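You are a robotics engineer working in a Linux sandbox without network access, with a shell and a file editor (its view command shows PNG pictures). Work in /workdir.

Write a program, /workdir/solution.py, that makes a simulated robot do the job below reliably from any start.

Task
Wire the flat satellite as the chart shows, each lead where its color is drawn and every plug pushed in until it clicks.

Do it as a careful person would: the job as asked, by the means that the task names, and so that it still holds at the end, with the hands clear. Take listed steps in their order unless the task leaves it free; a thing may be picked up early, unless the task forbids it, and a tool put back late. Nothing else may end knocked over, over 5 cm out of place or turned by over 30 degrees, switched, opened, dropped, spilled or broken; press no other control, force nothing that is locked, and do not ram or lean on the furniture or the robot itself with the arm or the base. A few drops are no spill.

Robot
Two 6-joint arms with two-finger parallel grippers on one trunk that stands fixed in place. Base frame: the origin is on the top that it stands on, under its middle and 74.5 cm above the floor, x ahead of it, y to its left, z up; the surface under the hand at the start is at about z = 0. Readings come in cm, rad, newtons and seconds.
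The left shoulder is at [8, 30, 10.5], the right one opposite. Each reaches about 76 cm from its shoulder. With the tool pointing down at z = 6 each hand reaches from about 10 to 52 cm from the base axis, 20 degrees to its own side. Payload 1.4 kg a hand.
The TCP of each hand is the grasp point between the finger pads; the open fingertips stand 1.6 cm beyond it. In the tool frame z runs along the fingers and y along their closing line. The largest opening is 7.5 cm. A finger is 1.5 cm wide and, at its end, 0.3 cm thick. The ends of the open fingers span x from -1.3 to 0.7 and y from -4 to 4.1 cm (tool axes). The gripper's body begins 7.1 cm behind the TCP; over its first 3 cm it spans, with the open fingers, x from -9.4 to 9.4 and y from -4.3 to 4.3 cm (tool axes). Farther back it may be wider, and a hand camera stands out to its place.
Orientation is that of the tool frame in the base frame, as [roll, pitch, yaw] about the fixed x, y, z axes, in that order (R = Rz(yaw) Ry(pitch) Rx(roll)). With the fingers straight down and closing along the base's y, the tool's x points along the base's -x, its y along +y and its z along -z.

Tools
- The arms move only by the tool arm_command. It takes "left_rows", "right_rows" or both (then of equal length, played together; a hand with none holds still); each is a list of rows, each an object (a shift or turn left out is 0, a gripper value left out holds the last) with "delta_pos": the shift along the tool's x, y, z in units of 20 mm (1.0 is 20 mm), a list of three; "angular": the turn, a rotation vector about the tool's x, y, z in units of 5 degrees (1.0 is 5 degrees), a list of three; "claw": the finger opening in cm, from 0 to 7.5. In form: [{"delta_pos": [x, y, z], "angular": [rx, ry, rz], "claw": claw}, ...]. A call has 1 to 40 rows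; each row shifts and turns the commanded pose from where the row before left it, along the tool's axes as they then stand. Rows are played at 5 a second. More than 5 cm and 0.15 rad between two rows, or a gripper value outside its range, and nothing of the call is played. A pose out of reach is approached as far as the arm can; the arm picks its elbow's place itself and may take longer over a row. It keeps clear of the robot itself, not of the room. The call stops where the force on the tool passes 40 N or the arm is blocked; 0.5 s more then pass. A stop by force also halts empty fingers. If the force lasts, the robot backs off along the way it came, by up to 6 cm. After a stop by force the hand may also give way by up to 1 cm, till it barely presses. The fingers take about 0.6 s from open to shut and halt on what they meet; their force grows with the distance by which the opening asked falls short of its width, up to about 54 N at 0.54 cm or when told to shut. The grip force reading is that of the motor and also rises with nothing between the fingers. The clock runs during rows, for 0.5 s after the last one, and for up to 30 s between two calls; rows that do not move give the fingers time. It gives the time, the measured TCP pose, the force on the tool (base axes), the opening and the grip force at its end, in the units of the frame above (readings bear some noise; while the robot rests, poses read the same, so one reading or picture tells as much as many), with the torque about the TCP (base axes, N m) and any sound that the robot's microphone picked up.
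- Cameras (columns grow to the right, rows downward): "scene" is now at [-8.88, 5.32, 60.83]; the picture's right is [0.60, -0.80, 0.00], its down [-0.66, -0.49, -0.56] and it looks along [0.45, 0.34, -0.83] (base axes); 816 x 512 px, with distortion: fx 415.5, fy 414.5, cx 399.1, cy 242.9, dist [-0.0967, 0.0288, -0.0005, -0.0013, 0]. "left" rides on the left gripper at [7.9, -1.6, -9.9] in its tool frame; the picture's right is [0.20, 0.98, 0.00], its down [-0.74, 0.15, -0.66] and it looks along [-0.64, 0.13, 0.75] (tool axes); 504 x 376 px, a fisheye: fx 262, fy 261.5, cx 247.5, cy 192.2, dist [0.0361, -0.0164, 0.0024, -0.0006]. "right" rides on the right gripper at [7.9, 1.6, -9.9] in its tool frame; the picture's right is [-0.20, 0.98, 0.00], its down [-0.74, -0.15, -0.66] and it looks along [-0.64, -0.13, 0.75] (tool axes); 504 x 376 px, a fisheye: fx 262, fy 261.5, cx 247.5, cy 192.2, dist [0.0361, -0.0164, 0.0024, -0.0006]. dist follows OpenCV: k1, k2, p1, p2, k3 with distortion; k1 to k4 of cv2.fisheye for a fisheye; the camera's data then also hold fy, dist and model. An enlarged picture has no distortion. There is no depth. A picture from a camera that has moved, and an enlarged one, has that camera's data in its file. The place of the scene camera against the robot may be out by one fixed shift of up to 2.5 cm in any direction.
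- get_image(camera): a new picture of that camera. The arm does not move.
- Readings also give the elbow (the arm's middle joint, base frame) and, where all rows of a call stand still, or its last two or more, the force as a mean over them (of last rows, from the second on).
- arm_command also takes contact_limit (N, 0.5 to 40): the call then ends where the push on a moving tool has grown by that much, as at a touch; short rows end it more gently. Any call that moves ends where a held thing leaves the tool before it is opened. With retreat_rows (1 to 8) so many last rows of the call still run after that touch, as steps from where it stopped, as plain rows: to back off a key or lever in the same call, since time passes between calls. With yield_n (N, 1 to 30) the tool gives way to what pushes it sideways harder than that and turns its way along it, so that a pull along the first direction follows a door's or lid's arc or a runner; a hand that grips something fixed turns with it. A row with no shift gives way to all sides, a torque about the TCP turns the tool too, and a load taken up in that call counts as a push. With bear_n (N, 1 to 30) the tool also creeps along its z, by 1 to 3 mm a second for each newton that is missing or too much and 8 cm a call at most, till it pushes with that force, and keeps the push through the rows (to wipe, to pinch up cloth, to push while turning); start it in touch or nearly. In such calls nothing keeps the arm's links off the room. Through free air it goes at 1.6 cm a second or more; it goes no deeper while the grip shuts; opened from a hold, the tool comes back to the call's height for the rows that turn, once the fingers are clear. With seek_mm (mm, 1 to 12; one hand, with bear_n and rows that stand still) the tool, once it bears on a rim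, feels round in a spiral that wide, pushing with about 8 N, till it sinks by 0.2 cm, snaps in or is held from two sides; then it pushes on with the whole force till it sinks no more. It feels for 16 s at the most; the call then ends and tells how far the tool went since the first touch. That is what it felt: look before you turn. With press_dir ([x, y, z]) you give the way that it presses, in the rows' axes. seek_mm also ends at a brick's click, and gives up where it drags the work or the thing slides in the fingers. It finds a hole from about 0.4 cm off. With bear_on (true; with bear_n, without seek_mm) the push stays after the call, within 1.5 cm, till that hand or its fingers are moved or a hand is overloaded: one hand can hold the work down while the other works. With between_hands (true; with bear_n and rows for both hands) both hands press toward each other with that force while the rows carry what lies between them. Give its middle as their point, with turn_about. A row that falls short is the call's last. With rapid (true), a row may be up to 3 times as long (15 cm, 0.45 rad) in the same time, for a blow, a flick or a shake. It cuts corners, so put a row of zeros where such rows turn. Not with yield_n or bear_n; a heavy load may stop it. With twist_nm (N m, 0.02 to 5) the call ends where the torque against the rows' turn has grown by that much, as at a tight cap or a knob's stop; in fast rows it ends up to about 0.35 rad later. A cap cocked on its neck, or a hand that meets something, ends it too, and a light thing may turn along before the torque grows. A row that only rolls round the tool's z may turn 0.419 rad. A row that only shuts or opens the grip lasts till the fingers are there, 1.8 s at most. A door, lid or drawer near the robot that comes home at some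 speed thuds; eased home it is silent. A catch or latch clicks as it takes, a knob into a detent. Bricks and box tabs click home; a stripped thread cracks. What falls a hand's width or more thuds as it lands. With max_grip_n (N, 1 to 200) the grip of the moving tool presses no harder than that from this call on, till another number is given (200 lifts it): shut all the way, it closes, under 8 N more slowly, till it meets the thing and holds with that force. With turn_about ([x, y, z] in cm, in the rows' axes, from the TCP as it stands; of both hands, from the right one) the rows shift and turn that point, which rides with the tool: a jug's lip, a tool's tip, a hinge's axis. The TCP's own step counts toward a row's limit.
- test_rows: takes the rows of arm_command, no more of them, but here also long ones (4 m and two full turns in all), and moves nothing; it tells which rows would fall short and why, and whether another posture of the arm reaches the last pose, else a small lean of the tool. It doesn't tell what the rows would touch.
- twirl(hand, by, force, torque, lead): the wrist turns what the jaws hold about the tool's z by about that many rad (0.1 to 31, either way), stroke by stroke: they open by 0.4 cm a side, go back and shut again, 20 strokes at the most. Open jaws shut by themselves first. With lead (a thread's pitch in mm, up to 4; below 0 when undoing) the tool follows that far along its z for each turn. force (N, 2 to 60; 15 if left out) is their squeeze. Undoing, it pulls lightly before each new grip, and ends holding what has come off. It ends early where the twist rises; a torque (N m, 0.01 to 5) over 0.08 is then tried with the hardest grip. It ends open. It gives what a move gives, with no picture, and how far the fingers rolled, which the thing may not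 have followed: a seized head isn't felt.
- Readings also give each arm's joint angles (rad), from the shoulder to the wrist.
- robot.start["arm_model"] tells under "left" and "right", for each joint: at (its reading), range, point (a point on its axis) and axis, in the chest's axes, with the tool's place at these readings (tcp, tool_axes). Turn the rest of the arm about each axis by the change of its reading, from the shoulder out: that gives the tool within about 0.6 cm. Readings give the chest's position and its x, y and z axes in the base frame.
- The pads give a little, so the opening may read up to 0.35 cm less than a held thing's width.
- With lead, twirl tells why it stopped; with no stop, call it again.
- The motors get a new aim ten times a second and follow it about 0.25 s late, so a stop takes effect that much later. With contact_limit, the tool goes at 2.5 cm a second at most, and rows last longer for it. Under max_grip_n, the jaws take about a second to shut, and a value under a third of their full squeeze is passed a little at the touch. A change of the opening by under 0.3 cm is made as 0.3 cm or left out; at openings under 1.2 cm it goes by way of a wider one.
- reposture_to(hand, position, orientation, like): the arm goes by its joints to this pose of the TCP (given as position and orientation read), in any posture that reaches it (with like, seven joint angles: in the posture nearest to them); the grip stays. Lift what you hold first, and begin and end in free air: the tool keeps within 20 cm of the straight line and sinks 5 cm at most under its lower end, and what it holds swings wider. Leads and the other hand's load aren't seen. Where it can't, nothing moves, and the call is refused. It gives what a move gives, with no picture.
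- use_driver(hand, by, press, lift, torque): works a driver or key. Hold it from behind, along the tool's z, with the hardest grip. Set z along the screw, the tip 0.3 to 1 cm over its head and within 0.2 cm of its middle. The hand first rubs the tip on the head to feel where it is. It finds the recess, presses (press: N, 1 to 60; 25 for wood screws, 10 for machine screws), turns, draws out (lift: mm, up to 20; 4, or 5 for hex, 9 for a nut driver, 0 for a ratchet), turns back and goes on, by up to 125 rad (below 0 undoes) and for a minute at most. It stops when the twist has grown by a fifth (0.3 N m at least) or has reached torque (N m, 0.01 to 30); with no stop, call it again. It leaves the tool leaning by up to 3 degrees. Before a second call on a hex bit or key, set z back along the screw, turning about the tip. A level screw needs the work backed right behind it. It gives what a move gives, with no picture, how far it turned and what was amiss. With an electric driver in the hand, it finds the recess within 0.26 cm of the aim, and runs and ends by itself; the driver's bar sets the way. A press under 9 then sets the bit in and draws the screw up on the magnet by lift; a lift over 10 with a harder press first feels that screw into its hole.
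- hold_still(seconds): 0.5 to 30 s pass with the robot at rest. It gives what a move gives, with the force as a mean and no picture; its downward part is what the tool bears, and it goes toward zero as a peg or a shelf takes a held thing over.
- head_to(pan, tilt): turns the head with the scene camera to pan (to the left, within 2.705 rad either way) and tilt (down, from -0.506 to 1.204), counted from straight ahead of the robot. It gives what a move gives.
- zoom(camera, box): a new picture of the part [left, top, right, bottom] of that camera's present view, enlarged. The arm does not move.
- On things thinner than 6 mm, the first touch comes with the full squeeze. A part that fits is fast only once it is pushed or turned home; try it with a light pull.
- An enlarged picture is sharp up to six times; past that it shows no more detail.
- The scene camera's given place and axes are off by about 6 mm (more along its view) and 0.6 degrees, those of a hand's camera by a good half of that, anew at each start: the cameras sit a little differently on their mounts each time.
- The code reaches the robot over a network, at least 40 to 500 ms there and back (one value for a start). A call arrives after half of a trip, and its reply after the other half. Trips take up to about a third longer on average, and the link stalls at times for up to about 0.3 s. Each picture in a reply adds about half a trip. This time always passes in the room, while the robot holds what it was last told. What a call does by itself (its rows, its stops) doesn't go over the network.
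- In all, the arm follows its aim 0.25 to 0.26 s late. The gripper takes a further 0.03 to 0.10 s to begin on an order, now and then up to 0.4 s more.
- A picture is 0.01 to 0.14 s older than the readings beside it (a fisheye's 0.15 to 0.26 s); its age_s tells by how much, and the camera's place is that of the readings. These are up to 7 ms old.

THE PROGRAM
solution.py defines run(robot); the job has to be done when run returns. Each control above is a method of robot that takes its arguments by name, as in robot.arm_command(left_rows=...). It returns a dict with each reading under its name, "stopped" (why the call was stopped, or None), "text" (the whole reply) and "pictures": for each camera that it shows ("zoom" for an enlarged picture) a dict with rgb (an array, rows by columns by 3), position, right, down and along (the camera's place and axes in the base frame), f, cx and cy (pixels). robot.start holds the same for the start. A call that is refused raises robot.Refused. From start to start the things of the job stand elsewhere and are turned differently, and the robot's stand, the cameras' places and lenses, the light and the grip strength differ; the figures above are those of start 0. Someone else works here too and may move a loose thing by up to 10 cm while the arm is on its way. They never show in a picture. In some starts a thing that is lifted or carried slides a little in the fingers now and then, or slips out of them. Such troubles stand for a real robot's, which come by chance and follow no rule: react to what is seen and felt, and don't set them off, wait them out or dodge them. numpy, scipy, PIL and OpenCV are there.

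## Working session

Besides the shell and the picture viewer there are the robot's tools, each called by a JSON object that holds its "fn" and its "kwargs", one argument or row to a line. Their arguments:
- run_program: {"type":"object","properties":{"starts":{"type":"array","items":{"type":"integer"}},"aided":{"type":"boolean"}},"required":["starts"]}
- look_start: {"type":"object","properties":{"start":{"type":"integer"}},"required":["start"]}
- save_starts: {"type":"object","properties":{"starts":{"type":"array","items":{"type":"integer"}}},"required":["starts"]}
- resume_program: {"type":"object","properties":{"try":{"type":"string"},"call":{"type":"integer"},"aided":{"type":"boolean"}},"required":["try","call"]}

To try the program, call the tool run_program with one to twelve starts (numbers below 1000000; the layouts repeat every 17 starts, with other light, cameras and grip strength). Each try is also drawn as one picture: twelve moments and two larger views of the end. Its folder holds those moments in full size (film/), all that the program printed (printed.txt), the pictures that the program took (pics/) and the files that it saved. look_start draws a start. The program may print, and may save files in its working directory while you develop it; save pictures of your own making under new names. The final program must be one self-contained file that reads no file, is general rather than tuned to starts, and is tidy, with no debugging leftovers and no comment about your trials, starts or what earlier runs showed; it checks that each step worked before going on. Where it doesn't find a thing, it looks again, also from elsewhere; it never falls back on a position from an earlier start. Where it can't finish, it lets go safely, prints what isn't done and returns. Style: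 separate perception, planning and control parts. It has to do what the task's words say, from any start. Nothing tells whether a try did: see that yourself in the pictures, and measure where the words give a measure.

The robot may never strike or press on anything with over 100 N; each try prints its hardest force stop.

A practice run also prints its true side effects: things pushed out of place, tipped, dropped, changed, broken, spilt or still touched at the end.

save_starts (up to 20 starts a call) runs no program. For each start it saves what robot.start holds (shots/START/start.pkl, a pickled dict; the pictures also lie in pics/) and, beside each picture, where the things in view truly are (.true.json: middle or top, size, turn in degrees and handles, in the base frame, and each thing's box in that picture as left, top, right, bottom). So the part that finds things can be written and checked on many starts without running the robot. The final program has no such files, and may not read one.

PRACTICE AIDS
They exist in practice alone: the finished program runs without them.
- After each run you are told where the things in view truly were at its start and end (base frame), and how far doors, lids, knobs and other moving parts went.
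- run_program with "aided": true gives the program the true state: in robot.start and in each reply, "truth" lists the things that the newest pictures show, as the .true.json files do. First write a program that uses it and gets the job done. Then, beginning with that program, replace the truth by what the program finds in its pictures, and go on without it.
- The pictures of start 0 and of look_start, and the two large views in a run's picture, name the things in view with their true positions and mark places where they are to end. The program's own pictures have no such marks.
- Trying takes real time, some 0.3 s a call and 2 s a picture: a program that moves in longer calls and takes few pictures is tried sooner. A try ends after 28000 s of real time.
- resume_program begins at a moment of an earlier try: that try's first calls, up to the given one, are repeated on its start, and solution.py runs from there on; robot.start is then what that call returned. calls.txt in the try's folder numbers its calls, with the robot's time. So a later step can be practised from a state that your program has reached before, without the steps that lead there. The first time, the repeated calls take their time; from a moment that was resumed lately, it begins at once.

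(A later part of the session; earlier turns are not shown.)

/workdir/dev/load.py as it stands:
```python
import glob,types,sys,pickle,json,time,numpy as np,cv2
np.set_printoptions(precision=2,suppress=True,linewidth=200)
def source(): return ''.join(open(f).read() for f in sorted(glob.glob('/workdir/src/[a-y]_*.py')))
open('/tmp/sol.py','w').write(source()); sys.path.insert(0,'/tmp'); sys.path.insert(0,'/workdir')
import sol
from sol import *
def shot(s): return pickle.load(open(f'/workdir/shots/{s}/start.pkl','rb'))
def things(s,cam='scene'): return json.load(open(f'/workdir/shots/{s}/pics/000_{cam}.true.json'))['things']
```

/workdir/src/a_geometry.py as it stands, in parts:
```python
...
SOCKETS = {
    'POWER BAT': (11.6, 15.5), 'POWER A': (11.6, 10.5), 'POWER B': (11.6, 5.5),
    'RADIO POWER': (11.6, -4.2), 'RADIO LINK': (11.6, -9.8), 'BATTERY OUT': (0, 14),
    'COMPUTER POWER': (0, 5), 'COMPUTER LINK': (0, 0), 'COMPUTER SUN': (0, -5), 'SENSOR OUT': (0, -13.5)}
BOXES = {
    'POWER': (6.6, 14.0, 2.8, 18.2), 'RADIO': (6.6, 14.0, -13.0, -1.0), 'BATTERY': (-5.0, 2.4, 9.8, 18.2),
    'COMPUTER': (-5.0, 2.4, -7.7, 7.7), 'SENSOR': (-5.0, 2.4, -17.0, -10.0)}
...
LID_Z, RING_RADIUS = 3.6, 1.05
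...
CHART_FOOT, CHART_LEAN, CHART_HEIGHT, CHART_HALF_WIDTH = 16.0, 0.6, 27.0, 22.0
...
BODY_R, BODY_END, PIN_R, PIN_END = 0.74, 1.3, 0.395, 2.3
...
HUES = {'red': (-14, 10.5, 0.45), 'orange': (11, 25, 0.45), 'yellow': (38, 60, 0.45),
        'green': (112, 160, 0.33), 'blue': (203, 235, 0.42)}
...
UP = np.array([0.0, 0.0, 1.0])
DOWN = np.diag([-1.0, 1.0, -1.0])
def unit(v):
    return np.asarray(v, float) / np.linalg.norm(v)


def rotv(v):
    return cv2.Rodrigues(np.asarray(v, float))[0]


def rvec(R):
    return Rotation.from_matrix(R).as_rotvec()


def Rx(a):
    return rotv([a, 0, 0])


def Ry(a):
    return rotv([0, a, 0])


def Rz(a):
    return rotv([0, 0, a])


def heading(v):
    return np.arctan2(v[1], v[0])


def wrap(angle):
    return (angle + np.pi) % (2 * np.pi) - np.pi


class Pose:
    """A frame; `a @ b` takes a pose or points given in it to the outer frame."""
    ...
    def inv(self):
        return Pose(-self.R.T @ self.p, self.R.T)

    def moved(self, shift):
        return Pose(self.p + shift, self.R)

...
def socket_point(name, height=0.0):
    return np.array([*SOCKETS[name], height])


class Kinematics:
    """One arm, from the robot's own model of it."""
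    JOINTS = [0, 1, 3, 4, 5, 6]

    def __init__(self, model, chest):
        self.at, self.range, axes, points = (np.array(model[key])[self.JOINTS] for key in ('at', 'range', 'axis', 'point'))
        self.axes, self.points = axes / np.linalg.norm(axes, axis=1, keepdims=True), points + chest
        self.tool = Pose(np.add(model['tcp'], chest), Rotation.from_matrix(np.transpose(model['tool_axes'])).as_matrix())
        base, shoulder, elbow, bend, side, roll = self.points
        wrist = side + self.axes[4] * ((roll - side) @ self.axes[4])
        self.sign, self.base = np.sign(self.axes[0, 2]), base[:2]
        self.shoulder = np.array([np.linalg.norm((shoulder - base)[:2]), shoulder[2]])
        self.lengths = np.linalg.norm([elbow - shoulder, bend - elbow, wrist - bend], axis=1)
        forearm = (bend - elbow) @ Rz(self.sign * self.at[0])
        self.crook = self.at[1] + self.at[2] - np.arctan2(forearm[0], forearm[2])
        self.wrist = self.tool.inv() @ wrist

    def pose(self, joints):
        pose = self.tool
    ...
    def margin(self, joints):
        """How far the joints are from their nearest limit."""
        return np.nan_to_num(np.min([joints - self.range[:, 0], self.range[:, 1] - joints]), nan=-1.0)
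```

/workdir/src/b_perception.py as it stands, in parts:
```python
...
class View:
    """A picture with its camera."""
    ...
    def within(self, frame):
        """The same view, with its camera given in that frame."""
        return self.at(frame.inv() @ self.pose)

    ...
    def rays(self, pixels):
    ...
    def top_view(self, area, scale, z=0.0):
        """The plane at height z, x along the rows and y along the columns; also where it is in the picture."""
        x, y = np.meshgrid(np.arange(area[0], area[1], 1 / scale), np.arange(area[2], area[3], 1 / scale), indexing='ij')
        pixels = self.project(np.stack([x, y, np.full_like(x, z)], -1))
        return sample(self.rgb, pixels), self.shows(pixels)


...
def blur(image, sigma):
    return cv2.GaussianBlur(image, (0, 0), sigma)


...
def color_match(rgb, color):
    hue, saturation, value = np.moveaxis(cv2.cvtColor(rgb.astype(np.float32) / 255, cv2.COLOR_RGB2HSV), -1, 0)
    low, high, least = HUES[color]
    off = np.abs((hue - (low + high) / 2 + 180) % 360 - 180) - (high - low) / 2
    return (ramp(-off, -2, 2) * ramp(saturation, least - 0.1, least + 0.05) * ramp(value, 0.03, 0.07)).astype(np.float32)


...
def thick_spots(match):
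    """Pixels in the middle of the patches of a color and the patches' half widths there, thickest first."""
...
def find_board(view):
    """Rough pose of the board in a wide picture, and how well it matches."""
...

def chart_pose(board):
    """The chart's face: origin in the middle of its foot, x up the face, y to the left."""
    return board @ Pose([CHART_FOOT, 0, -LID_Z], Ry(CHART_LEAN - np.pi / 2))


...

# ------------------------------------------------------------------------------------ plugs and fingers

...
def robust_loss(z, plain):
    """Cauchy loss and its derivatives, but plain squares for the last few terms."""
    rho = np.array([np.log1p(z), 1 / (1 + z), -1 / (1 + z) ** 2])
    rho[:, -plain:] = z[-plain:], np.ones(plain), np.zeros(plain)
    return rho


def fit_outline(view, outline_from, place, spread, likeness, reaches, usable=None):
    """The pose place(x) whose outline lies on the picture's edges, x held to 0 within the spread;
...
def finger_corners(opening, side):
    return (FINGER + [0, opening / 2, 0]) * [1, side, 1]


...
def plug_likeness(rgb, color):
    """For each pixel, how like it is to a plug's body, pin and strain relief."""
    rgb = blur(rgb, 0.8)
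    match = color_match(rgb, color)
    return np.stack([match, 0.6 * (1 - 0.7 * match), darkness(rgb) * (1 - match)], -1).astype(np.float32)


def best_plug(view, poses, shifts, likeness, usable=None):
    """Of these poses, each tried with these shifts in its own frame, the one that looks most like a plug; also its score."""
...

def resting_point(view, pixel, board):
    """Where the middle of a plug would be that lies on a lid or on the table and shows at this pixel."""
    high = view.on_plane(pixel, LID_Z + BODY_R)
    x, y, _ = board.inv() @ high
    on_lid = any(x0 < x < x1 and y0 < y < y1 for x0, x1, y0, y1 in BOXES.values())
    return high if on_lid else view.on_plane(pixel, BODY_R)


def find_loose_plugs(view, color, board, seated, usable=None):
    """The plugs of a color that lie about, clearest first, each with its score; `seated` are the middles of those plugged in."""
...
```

View /workdir/v/a.png

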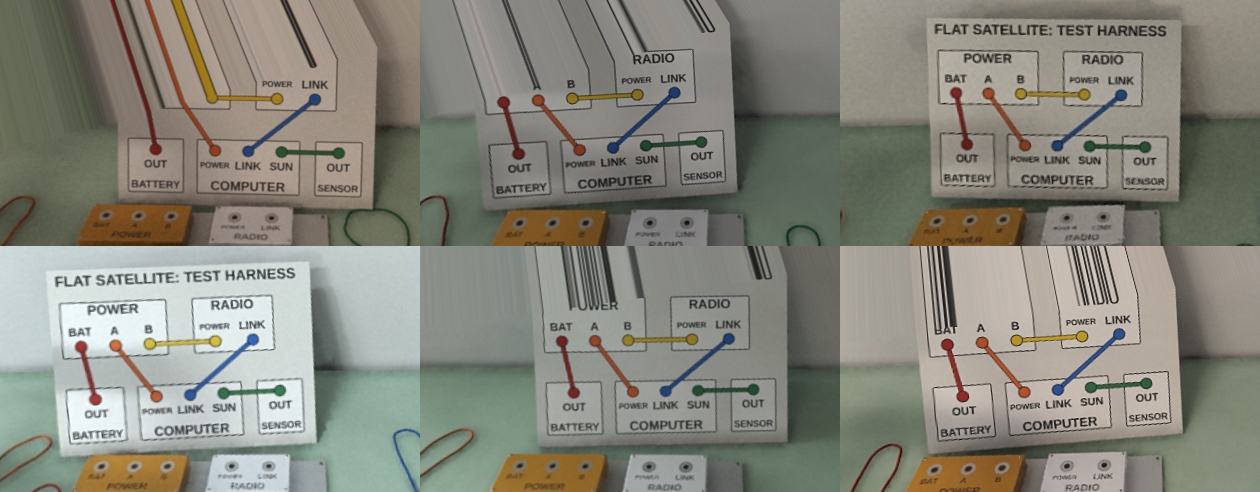

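```bash
cd /workdir/src && python3 - <<'EOF'
s=open('b_perception.py').read()
a=s.index('def chart_pose(board):'); b=s.index('# ------------------------------------------------------------------------------------ plugs and fingers')
s=s[:a]+'''def chart_pose(board, aside=0.0):
    """The chart's face: origin in the middle of its foot, x up the face, y to the left, z toward the reader."""
    return board @ Pose([CHART_FOOT, aside, -LID_Z], Ry(CHART_LEAN - np.pi / 2))


def read_chart(view, board):
    """The two sockets of each color, from the dots at the ends of its line, and how far the chart stands
    to the left of the board; None if the dots are not all plain."""
    scale, area = 10, (2, 32, -35, 35)
    face = blur(view.within(chart_pose(board)).top_view(area, scale)[0], 1.0)
    paper = np.median(face[:200, 250:450].reshape(-1, 3), axis=0)
    face = np.clip(face * (paper.mean() / paper * [1.03, 1, 0.95]) ** 0.7, 0, 255)
    choices = []
    for color in HUES:
        dots = []
        for pixel, half in zip(*thick_spots(color_match(face, color))):
            dot = pixel[::-1] / scale + area[::2]
            if 0.6 < half / scale < 1.5 and all(np.linalg.norm(dot - other[:2]) > 3 for other in dots):
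                dots.append((*dot, color))
        choices.append(list(itertools.combinations(dots[:3], 2)))
    places, best = np.array(list(SOCKETS.values())), (1.5, None)
    for pairs in itertools.product(*choices):
        dots = sorted(sum(pairs, ()), reverse=True)
        dots = [dot for row in (dots[:5], dots[5:]) for dot in sorted(row, key=lambda dot: -dot[1])]
        drawn = np.array([[up, left, 1] for up, left, _ in dots])
        miss = np.abs(drawn @ np.linalg.lstsq(drawn, places, rcond=None)[0] - places).max()
        if miss < best[0]:
            wiring = {color: [name for name, dot in zip(SOCKETS, dots) if dot[2] == color] for color in HUES}
            best = (miss, (wiring, drawn[:, 1].mean() - places[:, 1].mean()))
    return best[1]


'''+s[b:]
a=s.index('def resting_point(');
s=s[:a]+'''def find_loose_plugs(view, color, room, usable=None):
    """The plugs of a color that lie about, clearest first, each with its score."""
    likeness = plug_likeness(view.rgb, color)
    shifts = np.array([(0, y, z) for y in (-0.2, 0, 0.2) for z in np.arange(-0.9, 0.91, 0.15)])
    tried, plugs = [room.board @ socket_point(name, BODY_END) for name, seated in room.seated.items() if seated == color], []
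    for pixel, half in zip(*thick_spots(likeness[..., 0])):
        ray = view.rays(pixel)
        middle = room.resting_point(view.pose.p, ray)
        if (middle is None or len(tried) > 8 or not 0.38 < half * np.linalg.norm(middle - view.pose.p) / view.f[0] < 1.4
                or any(np.linalg.norm(np.cross(point - view.pose.p, ray)) < 1.3 for point in tried)):
            continue
        tried.append(middle)
        first, score = best_plug(view, [plug_pose(middle, yaw) for yaw in np.arange(0, 2 * np.pi, 0.2)], shifts, likeness, usable)
        if score < 0.12:
            continue
        across = unit(np.cross(ray, UP))
        axes = np.array([across, np.cross(ray, across), ray])
        plug, found = fit_outline(view, plug_outline, lambda x: plug_pose(first.p + x[:3] @ axes, heading(first.R[:, 2]) + x[3], x[4]),
                                  np.array([0.5, 0.5, 0.4, 0.3, 0.08]), likeness, (0.25, 0.15, 0.1), usable)
        if found[0] > 0.45 and all(np.linalg.norm(plug.p - other.p) > 1.2 for other, _ in plugs):
            plugs.append((plug, score))
    return sorted(plugs, key=lambda plug: -plug[1])


# ---------------------------------------------------------------------------------------- calibration

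def fit_arm(kin, sights, board, board_sd):
    """The arm's joint offsets and the board's pose that best explain the sights, which are pairs of joint
    readings and the tool's pose in the board frame as the hand camera saw it."""
    def board_at(x):
        return Pose([board.p[0] + x[6], board.p[1] + x[7], LID_Z], Rz(heading(board.R[:, 0]) + x[8]))

    spread = np.r_[np.full(6, 0.04), board_sd, board_sd, board_sd / 100]

    def misses(x):
        pairs = [(board_at(x) @ seen, kin.pose(joints + x[:6])) for joints, seen in sights]
        return np.concatenate([np.r_[(a.p - b.p) / 0.15, rvec(a.R @ b.R.T) / 0.008] for a, b in pairs] + [x / spread])

    x = least_squares(misses, np.r_[kin.offsets, 0, 0, 0], x_scale=spread, f_scale=2.0, loss=lambda z: robust_loss(z, 9)).x
    return x[:6], board_at(x)
'''
open('b_perception.py','w').write(s)
s=open('a_geometry.py').read()
s=s.replace('''        self.wrist = self.tool.inv() @ wrist
''','''        self.wrist = self.tool.inv() @ wrist
        self.offsets = np.zeros(6)
''').replace('''    """One arm, from the robot's own model of it."""''','''    """One arm, from the robot's own model of it. A joint truly stands at its reading plus its offset."""''')
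s=s.replace('''        """How far the joints are from their nearest limit."""
        return np.nan_to_num(np.min([joints - self.range[:, 0], self.range[:, 1] - joints]), nan=-1.0)''','''        """How far the true joints are from their nearest limit."""
        low, high = self.range.T + self.offsets
        return np.nan_to_num(np.min([joints - low, high - joints]), nan=-1.0)

    def upper_arm(self, joints):
        """Shoulder and elbow."""
        out, up = self.shoulder[:, None] + np.outer([np.sin(joints[1]), np.cos(joints[1])], [0, self.lengths[0]])
        azimuth = self.sign * joints[0]
        return np.c_[self.base + np.outer(out, [np.cos(azimuth), np.sin(azimuth)]), up]''')
open('a_geometry.py','w').write(s)
EOF
cat > c_planning.py <<'EOF'


# ======================================================================================================
# Planning
# ======================================================================================================

OPEN, PICK_OPENING, PLUG_OPENING = 7.5, 3.2, 1.4
PINCH = np.array([-0.4, 0.0, 0.9])  # the middle of the grip, in the tool frame
WORK_LEAN = 0.31  # the hand leans by this much when the plug in it is upright
LEAD_REACH = 25.0  # how far one plug of a lead may be taken from the other
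TIPPING_WALLS = [(np.array([x, y, 0.0]), yaw) for x, y, yaw in (
    (-3.0, 18.2, np.pi / 2), (8.4, 18.2, np.pi / 2), (-3.0, -17.0, -np.pi / 2), (8.4, -13.0, -np.pi / 2),
    (-5.0, 12.0, np.pi), (-5.0, -12.0, np.pi), (2.4, -15.3, 0.0))]


def box_distance(points, low, high):
    beyond = np.maximum(np.subtract(low, points), np.subtract(points, high))
    return np.linalg.norm(np.maximum(beyond, 0), axis=-1) + np.minimum(beyond.max(-1), 0)


def rod_distance(points, a, b):
    along = np.subtract(b, a)
    share = np.clip((points - a) @ along / (along @ along), 0, 1)
    return np.linalg.norm(points - a - np.multiply.outer(share, along), axis=-1)


class Room:
    """What stands on the table: the board, the chart, the robot's columns and the plugs already in."""

    def __init__(self, board):
        self.board, self.chart_aside, self.seated = board, 0.0, {}

    def chart_distance(self, points):
        local = chart_pose(self.board, self.chart_aside).inv() @ points
        return box_distance(local, [0, -CHART_HALF_WIDTH, -20], [CHART_HEIGHT / np.cos(CHART_LEAN), CHART_HALF_WIDTH, 0.5])

    def box_distance(self, points):
        local = self.board.inv() @ points
        return np.min([box_distance(local, [x0, y0, -LID_Z], [x1, y1, 0]) for x0, x1, y0, y1 in BOXES.values()], axis=0)

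    def stalks(self, height):
        """Foot and top of each seated plug with the first piece of its cable."""
        return [self.board @ [socket_point(name), socket_point(name, height)] for name in self.seated]

    def distance(self, points):
        """From these points to the nearest hard thing."""
        rods = [([0, 0, 0], [0, 0, 60], 3.3), ([0, 0, -4], [0, 0, -1], 6.3), ([6, 30, 0], [6, 30, 12], 4.6), ([6, -30, 0], [6, -30, 12], 4.6)]
        rods += [(foot, top, BODY_R) for foot, top in self.stalks(3.0)]
        return min(self.chart_distance(points).min(), self.box_distance(points).min(),
                   *(rod_distance(points, a, b).min() - radius for a, b, radius in rods))

    def crowding(self, points):
        """How much these points get among the cables that rise from the seated plugs."""
        return sum(max(0.0, 1 - rod_distance(points, foot, top).min() / 4.0) for foot, top in self.stalks(9.0))

    def resting_point(self, eye, ray):
        """Where on this line of sight the middle of a lying plug would be; None if no plug can lie there."""
        if ray[2] > -0.2:
            return None
        high, low = (eye + ray * (z + BODY_R - eye[2]) / ray[2] for z in (LID_Z, 0))
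        if self.box_distance(high) < BODY_R + 0.01:
            return high
        in_range = -8 < low[0] < 62 and -36 < low[1] < 78
        return low if in_range and self.chart_distance(np.linspace(eye, low, 40)).min() > -1 else None

    def anchor(self, color):
        """Top of this lead's plug that is already in, if one is."""
        return next((self.board @ socket_point(name, 3.6) for name, seated in self.seated.items() if seated == color), None)


def hand_points(kin, opening):
    """Points all over the fingers, the body, the wrist and the camera of a hand, in the tool frame."""
    fingers = [(x, side * (opening / 2 + out), z)
               for z, back, thick in ((1.6, -0.5, 0.3), (0.3, -1.6, 0.55), (-1, -2.7, 0.8), (-2.5, -5, 1.2), (-4, -7.5, 1.6), (-5.3, -9.7, 2))
               for x in np.linspace(back, 0.6, 2 + int(-back / 1.3)) for side in (-1, 1) for out in (0, thick)]
    body = itertools.product(np.linspace(-9.4, 0.6, 6), np.linspace(-4.3, 4.3, 5), (-7.1, -10.1))
    wrist = itertools.product((-7.9, -0.9), (-3, 3), (-13, -16, -19, -22, -25))
    camera = itertools.product((6.8, 8.7, 10.4), 1.6 * kin.sign + np.array([-1.9, 0, 1.9]), (-9.4, -11, -12.8))
    return np.array([*fingers, *body, *wrist, *camera])


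def clearance(kin, room, joints, points):
    """Room around these points of the hand, with the arm at these joints; negative where it can't stand so."""
    if kin.margin(joints) < 0.05:
        return -1.0
    points = kin.pose(joints) @ points
    other_arm = 24 + points[:, 1].min() if kin.base[1] > 0 else 36 + points[:, 1].min()
    return min(room.distance(points), other_arm, rod_distance(points, *kin.upper_arm(joints)).min() - 3.6)


def leaning(yaw, lean, side=0.0):
    """Tool axes for fingers that point down and, by the lean, along the yaw; the camera is on the other side."""
    return Rz(yaw) @ Ry(-lean) @ Rx(side) @ DOWN


def near_joints(kin, pose):
    """Joints that put the tool at this place, leaning outward as little as the arm needs; None if none do."""
    across = np.cross(unit([*(pose.p[:2] - kin.base), 0]), UP)
    for lean in np.arange(0, 1.0, 0.04):
        joints = kin.joints(Pose(pose.p, rotv(lean * across) @ pose.R))
        joints[5] = np.clip(joints[5], *(kin.range[5] + kin.offsets[5] + [0.09, -0.09]))
        if kin.margin(joints) > 0.08:
            return joints
    return None


def plan_route(kin, room, start, goal, opening, anchor=None):
    """Joints to pass through from the start to the goal: up, across and down, with as much room as needed."""
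    points, best = hand_points(kin, opening), (-np.inf, None)

    def rise(joints, height):
        pose = kin.pose(joints)
        steps = [near_joints(kin, pose.moved(lift * UP)) for lift in np.linspace(0, height - pose.p[2], 4)[1:] if lift > 0.2]
        return [joints] + [step for step in steps if step is not None]

    for height in (13.0, 17.0, 21.0):
        up, down = rise(start, height), rise(goal, height)[::-1]
        a, b = up[-1], down[0]
        for via in ([], [np.r_[a[0], b[1:]]], [np.r_[b[0], a[1:]]]):
            legs = [a, *via, b]
            samples = np.concatenate([np.linspace(p, q, 8) for p, q in zip(legs, legs[1:])])
            gap = min(clearance(kin, room, joints, points) for joints in samples)
            if anchor is not None:
                gap = min(gap, LEAD_REACH + 6 - max(np.linalg.norm(kin.pose(joints).p - anchor) for joints in samples))
            if gap > 2.0:
                return up[1:] + via + down
            if gap > best[0]:
                best = (gap, up[1:] + via + down)
    return best[1] if best[0] > 0 else None


def plan_lookout(kin, room, point, height=17.0, back=11.0, turn=0.0):
    """Joints from which the hand camera sees this point; None if there are none."""
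    azimuth, out = heading(point[:2] - kin.base), np.linalg.norm(point[:2] - kin.base)
    for radius in sorted(np.arange(15.0, 52.0), key=lambda radius: abs(radius - out + back))[:14]:
        place = np.r_[kin.base + radius * np.array([np.cos(azimuth), np.sin(azimuth)]), height]
        joints = near_joints(kin, Pose(place, leaning(azimuth + turn, 0.1)))
        if joints is not None and clearance(kin, room, joints, hand_points(kin, OPEN)) > 2.5:
            return joints
    return None


class Grasp:
    """A way to take a lying plug. It is `direct` if the plug can then be tipped upright and plugged in."""

    def __init__(self, plug, forward, lean, turn, side):
        self.plug, self.style, self.direct = plug, (forward, lean, turn, side), forward and lean < 0.2
        self.cost = 10 * (not self.direct) + 3 * abs(lean + 0.2 * forward) + 4 * abs(turn) + 5 * abs(side)

    def tool(self):
        forward, lean, turn, side = self.style
        R = leaning(heading(self.plug.R[:, 2]) + np.pi * forward + turn, lean, side)
        pose = Pose(self.plug @ [0, 0, -0.75 * forward] - R @ PINCH, R)
        lowest = min((pose @ finger_corners(PLUG_OPENING, k))[:, 2].min() for k in (-1, 1))
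        return pose.moved((self.plug.p[2] - BODY_R - lowest) * UP)

    def hover(self, kin):
        """Joints from which the hand camera has a close look at the plug."""
        return near_joints(kin, self.tool() @ Pose([0, 0, -4.5]))

    def fits(self, kin, room):
        points, hover = hand_points(kin, PICK_OPENING), self.hover(kin)
        return (hover is not None and clearance(kin, room, kin.joints(self.tool()), points) > 0.15
                and clearance(kin, room, hover, points) > 0.5)


def plan_grasp(kin, room, plug):
    """The best way for this arm to take the plug; None if there is none."""
    styles = itertools.product((True, False), (-0.5, -0.35, -0.2, -0.1, 0, 0.15, 0.3, 0.45, 0.6), (0, -0.17, 0.17, -0.33, 0.33), (0, -0.18, 0.18))
    for grasp in sorted((Grasp(plug, *style) for style in styles), key=lambda grasp: grasp.cost):
        if kin.margin(kin.joints(grasp.tool())) > 0.07 and grasp.fits(kin, room):
            return grasp
    return None


def plan_laying(kin, worker, room, held, start, others, anchor):
    """Tool pose in which this arm lays its plug down where the working arm can take it directly; None if there is none.
    `held` is the plug's pose in the tool frame, `start` the place where it lay."""
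    spots = [room.board @ [x, y, BODY_R - LID_Z] for x in np.arange(-14, 20, 3.0) for y in np.arange(-34, 37, 3.0)]
    spots = [spot for spot in spots if room.distance(spot[None]) > 4.5 and all(np.linalg.norm(spot - other.p) > 5 for other in others)
             and (anchor is None or np.linalg.norm(spot - anchor) < LEAD_REACH - 3)]

    def cost(plug):
        inward = heading(worker.base - plug.p[:2])
        yaw = heading(plug.R[:, 2])
        return (np.linalg.norm(plug.p - start.p) / 10 + 0.6 * abs(wrap(yaw - heading(start.R[:, 2]))) + 1.2 * abs(wrap(yaw - inward))
                + abs(np.linalg.norm(plug.p[:2] - worker.base) - 28) / 8)

    axis = held.R[:, 2]
    forward, points = axis[0] > 0, hand_points(kin, PICK_OPENING)
    level = np.arctan2(-axis[2], axis[0]) if forward else np.arctan2(axis[2], -axis[0])
    for plug in sorted((plug_pose(spot, yaw) for spot in spots for yaw in np.arange(0, 2 * np.pi, 0.3)), key=cost):
        taking = worker.joints(Grasp(plug, True, 0, 0, 0).tool())
        if abs(taking[5]) > 1.5 or clearance(worker, room, taking, hand_points(worker, PICK_OPENING)) < 1.5:
            continue
        for tilt in (0, 0.2, -0.2, 0.4, -0.4):
            R = leaning(heading(plug.R[:, 2]) + np.pi * forward, level + tilt)
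            pose = Pose(plug.p - R @ held.p, R)
            low = min((pose @ points)[:, 2].min(), (pose @ held @ np.outer([-2, 2], UP))[:, 2].min() - 0.5)
            pose = pose.moved((0.2 - low) * UP)
            if clearance(kin, room, kin.joints(pose), points) > 1.0 and near_joints(kin, pose.moved(4 * UP)) is not None:
                return pose
    return None


def plug_angle(held):
    """Angle from the fingers to the held plug's pin, toward the camera's side."""
    return np.arctan2(held.R[0, 2], held.R[2, 2])


class Tipping:
    """The plug, held lightly, turns about the grip while its pin rests against the side of a box and the hand arcs over it."""
    DEPTH = 1.25

    def __init__(self, board, wall, held):
        point, yaw = wall
        self.wall, self.angle = board @ Pose(point, Rz(yaw)), plug_angle(held)
        self.length = np.clip((held @ [0, 0, PIN_END] - PINCH) @ held.R[:, 2], 2.6, 3.6)
        self.pinch = held @ [0, 0, PIN_END - self.length]
        self.first_lean = np.clip(self.angle - 1.0, WORK_LEAN, 0.62)

    def tool(self, share, gap=0.0):
        """Tool pose when this share of the turn is made, at a gap from the wall."""
        slant = (self.angle - self.first_lean) * (1 - share)
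        out = max(self.length * np.sin(slant) + PIN_R * np.cos(slant), (self.length - 1) * np.sin(slant) + BODY_R * np.cos(slant))
        up = self.length * np.cos(slant) - self.DEPTH - PIN_R * np.sin(slant)
        R = self.wall.R @ leaning(0, self.first_lean + (WORK_LEAN - self.first_lean) * share)
        return Pose(self.wall @ [out + gap, 0, up] - R @ self.pinch, R)


def plan_tipping(kin, room, held, near, anchor):
    """The wall at which the held plug is best tipped upright; None if there is none."""
    points, choices = hand_points(kin, PLUG_OPENING), []
    for wall in TIPPING_WALLS:
        tipping = Tipping(room.board, wall, held)
        poses = [tipping.tool(0, 1.0).moved(3 * UP), tipping.tool(0, 1.0), tipping.tool(1)]
        if (min(clearance(kin, room, kin.joints(pose), points) for pose in poses) > -0.2
                and (anchor is None or np.linalg.norm(poses[0].p - anchor) < LEAD_REACH + 3)):
            choices.append((np.linalg.norm(poses[0].p - near) / 15 + 2 * sum(room.crowding(pose @ points) for pose in poses[1:]), wall))
    return min(choices, key=lambda choice: choice[0])[1] if choices else None


def over_socket(board, socket, held, yaw, height):
    """Tool pose that holds the plug upright, its tip at this height over the socket."""
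    return board @ Pose(socket_point(socket, height + PIN_END), leaning(yaw, 0)) @ held.inv()


def plan_insertions(kin, room, held, socket):
    """The yaws against the board at which the held plug can be put into the socket, best first."""
    points, choices = hand_points(kin, PICK_OPENING), []
    sight = np.linspace([7.9, 1.6 * kin.sign, -9.9], [0, 0, 3], 10)
    for yaw in np.arange(-np.pi, np.pi, np.pi / 18):
        poses = [over_socket(room.board, socket, held, yaw, height) for height in (2.0, -1.0)]
        joints = [kin.joints(pose) for pose in poses]
        if min(kin.margin(q) for q in joints) > 0.12 and min(clearance(kin, room, q, points) for q in joints) > 0.3:
            crowding = 2 * room.crowding(poses[0] @ sight) + room.crowding(poses[1] @ points)
            choices.append((crowding + 0.5 * joints[1][5] ** 2 + 0.3 * yaw ** 2, yaw))
    return [yaw for _, yaw in sorted(choices)]
EOF
cd ../dev && cat > u3.py <<'EOF'
from load import *
S=shot(0); K={h:Kinematics(S['arm_model'][h],np.array(S['chest position'])) for h in('left','right')}
for s in range(17):
    S=shot(s); v=View(S['pictures']['scene']); B,sc=find_board(v); room=Room(B); c=read_chart(v,B)
    if c: room.chart_aside=c[1]
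    out=[]; t0=time.time()
    for t in things(s):
        if not t['name'].endswith('plug'): continue
        p=plug_pose(t['centre'],np.radians(t['yaw']-90)); g=plan_grasp(K['left'],room,p); o=t['name'][0]+':'
        o+=('%.1f'%g.cost if g else '--')
        if not(g and g.direct):
            h='left'
            g2=plan_grasp(K['right'],room,p)
            if g2 and (not g or g2.cost<g.cost): g=g2; h='right'; o+='R%.1f'%g.cost
            if g:
                L=plan_laying(K[h],K['left'],room,g.tool().inv()@p,p,[],None); o+=('>%d,%d'%tuple(L.p[:2]) if L else '>X')
            o+='(%d,%d)'%tuple(p.p[:2])
        out.append(o)
    held=Pose([.3,0,1.1],Ry(1.4)); w=[plan_tipping(K['left'],room,held,np.array(n),None) for n in([20,50,0],[20,-10,0])]
    held=Pose([-.2,0,1.75],Ry(.31))
    print(s,B.p[0].round(),c and round(c[1],1),*out,[x and x[0][:2] for x in w],[len(plan_insertions(K['left'],room,held,k)) for k in SOCKETS],round(time.time()-t0,1))
EOF
python3 u3.py | sed 's/array//g; s/  */ /g'
```

```text
0 26.0 None r:0.0 r:0.0 o:0.0 o:0.0 y:0.0 y:0.0 b:0.0 b:0.9 g:0.0 g:0.0 [([-3. , 18.2]), ([ -3., -17.])] [21, 21, 21, 22, 21, 21, 21, 21, 21, 21] 0.3
1 36.0 None r:2.7 r:0.7 o:0.0 o:0.0 y:0.0 y:0.0 b:1.5 b:12.8R0.0>21,3(39,-18) g:0.0 g:0.0 [([-3. , 18.2]), ([ -3., -17.])] [18, 19, 18, 17, 14, 21, 21, 21, 22, 21] 0.5
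2 33.0 None r:1.1 r:0.0 o:0.0 o:0.0 y:11.5>25,51(39,71) y:11.5>28,51(42,68) b:0.0 b:0.3 g:0.0 g:0.0 [([-3. , 18.2]), ([ -3., -17.])] [20, 21, 20, 19, 17, 22, 21, 21, 21, 22] 0.6
3 34.0 None r:0.0 r:0.0 o:0.0 o:0.0 y:0.3 y:0.0 b:0.0 b:0.0 g:0.6 g:1.5 [([-3. , 18.2]), ([ -3., -17.])] [20, 20, 19, 18, 15, 21, 22, 22, 22, 21] 0.3
4 20.0 3.4 r:0.0 r:0.0 o:0.0 o:0.0 y:0.0 y:0.0 b:0.0 b:0.0 g:0.0 g:0.0 [([-3. , 18.2]), ([ -3., -17.])] [21, 21, 21, 21, 21, 13, 15, 17, 21, 21] 0.3
5 33.0 -1.1 r:0.0 r:0.0 o:0.0 o:0.0 y:0.6 y:0.3 b:2.6 b:12.4R0.0>22,2(35,-18) g:0.0 g:0.3 [([-3. , 18.2]), ([ -3., -17.])] [20, 20, 20, 19, 16, 21, 21, 21, 21, 21] 0.4
6 25.0 None r:0.0 r:0.0 o:0.0 o:0.0 y:1.0 y:0.6 b:0.0 b:0.0 g:0.0 g:0.0 [([-3. , 18.2]), ([ -3., -17.])] [21, 21, 21, 22, 22, 21, 22, 21, 21, 21] 0.3
7 23.0 None r:0.0 r:0.0 o:0.0 o:0.0 y:0.0 y:0.0 b:0.0 b:0.0 g:0.0 g:2.2 [([-3. , 18.2]), ([ -3., -17.])] [21, 21, 21, 22, 22, 17, 17, 21, 21, 22] 0.4
8 36.0 3.8 r:0.0 r:0.0 o:0.3 o:0.0 y:0.0 y:0.0 b:2.6 b:11.5R0.0>21,4(40,-16) g:0.0 g:0.0 [([-3. , 18.2]), ([ -3., -17.])] [18, 19, 18, 16, 14, 22, 22, 21, 21, 21] 0.4
9 24.0 None r:0.0 r:0.0 o:0.0 o:0.0 y:0.0 y:0.0 b:1.5 b:12.6R0.0>18,-1(21,-21) g:0.0 g:0.0 [([-3. , 18.2]), ([ -3., -17.])] [21, 21, 21, 22, 22, 19, 18, 21, 21, 21] 0.5
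10 35.0 None o:0.0 o:0.0 y:0.6 y:0.0 b:11.9R0.0>21,5(40,-14) b:12.4R0.0>21,5(38,-18) g:0.0 g:0.0 [([-3. , 18.2]), ([ -3., -17.])] [19, 19, 19, 17, 15, 22, 21, 21, 21, 21] 0.6
11 29.0 -5.7 r:0.0 r:0.0 o:0.0 o:0.0 y:0.0 y:0.0 b:0.0 b:0.3 g:0.0 g:0.0 [([-3. , 18.2]), ([ -3., -17.])] [22, 22, 21, 20, 19, 22, 21, 21, 22, 21] 0.3
12 25.0 None r:0.0 r:0.0 o:0.0 o:0.0 y:0.0 y:0.0 b:0.0 b:0.0 g:0.0 g:0.0 [([-3. , 18.2]), ([ -3., -17.])] [21, 21, 21, 22, 22, 21, 22, 21, 21, 21] 0.3
13 29.0 -8.4 r:0.0 o:0.0 o:0.0 y:0.6 y:0.0 b:0.6 b:1.0 g:0.0 g:0.0 [([-3. , 18.2]), ([ -3., -17.])] [21, 21, 22, 21, 19, 21, 21, 22, 22, 22] 0.3
14 24.0 -0.7 r:0.0 r:0.0 o:0.0 o:0.0 y:0.0 y:0.0 b:2.6 b:--R0.0>18,-1(23,-22) g:0.0 g:0.9 [([-3. , 18.2]), ([ -3., -17.])] [22, 22, 22, 22, 21, 20, 18, 22, 21, 21] 0.5
15 32.0 None r:0.0 r:0.0 o:0.0 o:0.0 y:0.0 b:0.0 b:0.0 g:0.0 g:0.0 [([-3. , 18.2]), ([ -3., -17.])] [21, 21, 20, 19, 18, 21, 21, 21, 21, 21] 0.3
16 30.0 None r:0.0 r:0.0 o:0.0 o:0.0 y:0.6 y:0.3 b:0.0 b:0.0 g:0.0 g:0.0 [([-3. , 18.2]), ([ -3., -17.])] [21, 21, 22, 21, 19, 21, 21, 21, 21, 22] 0.3
```

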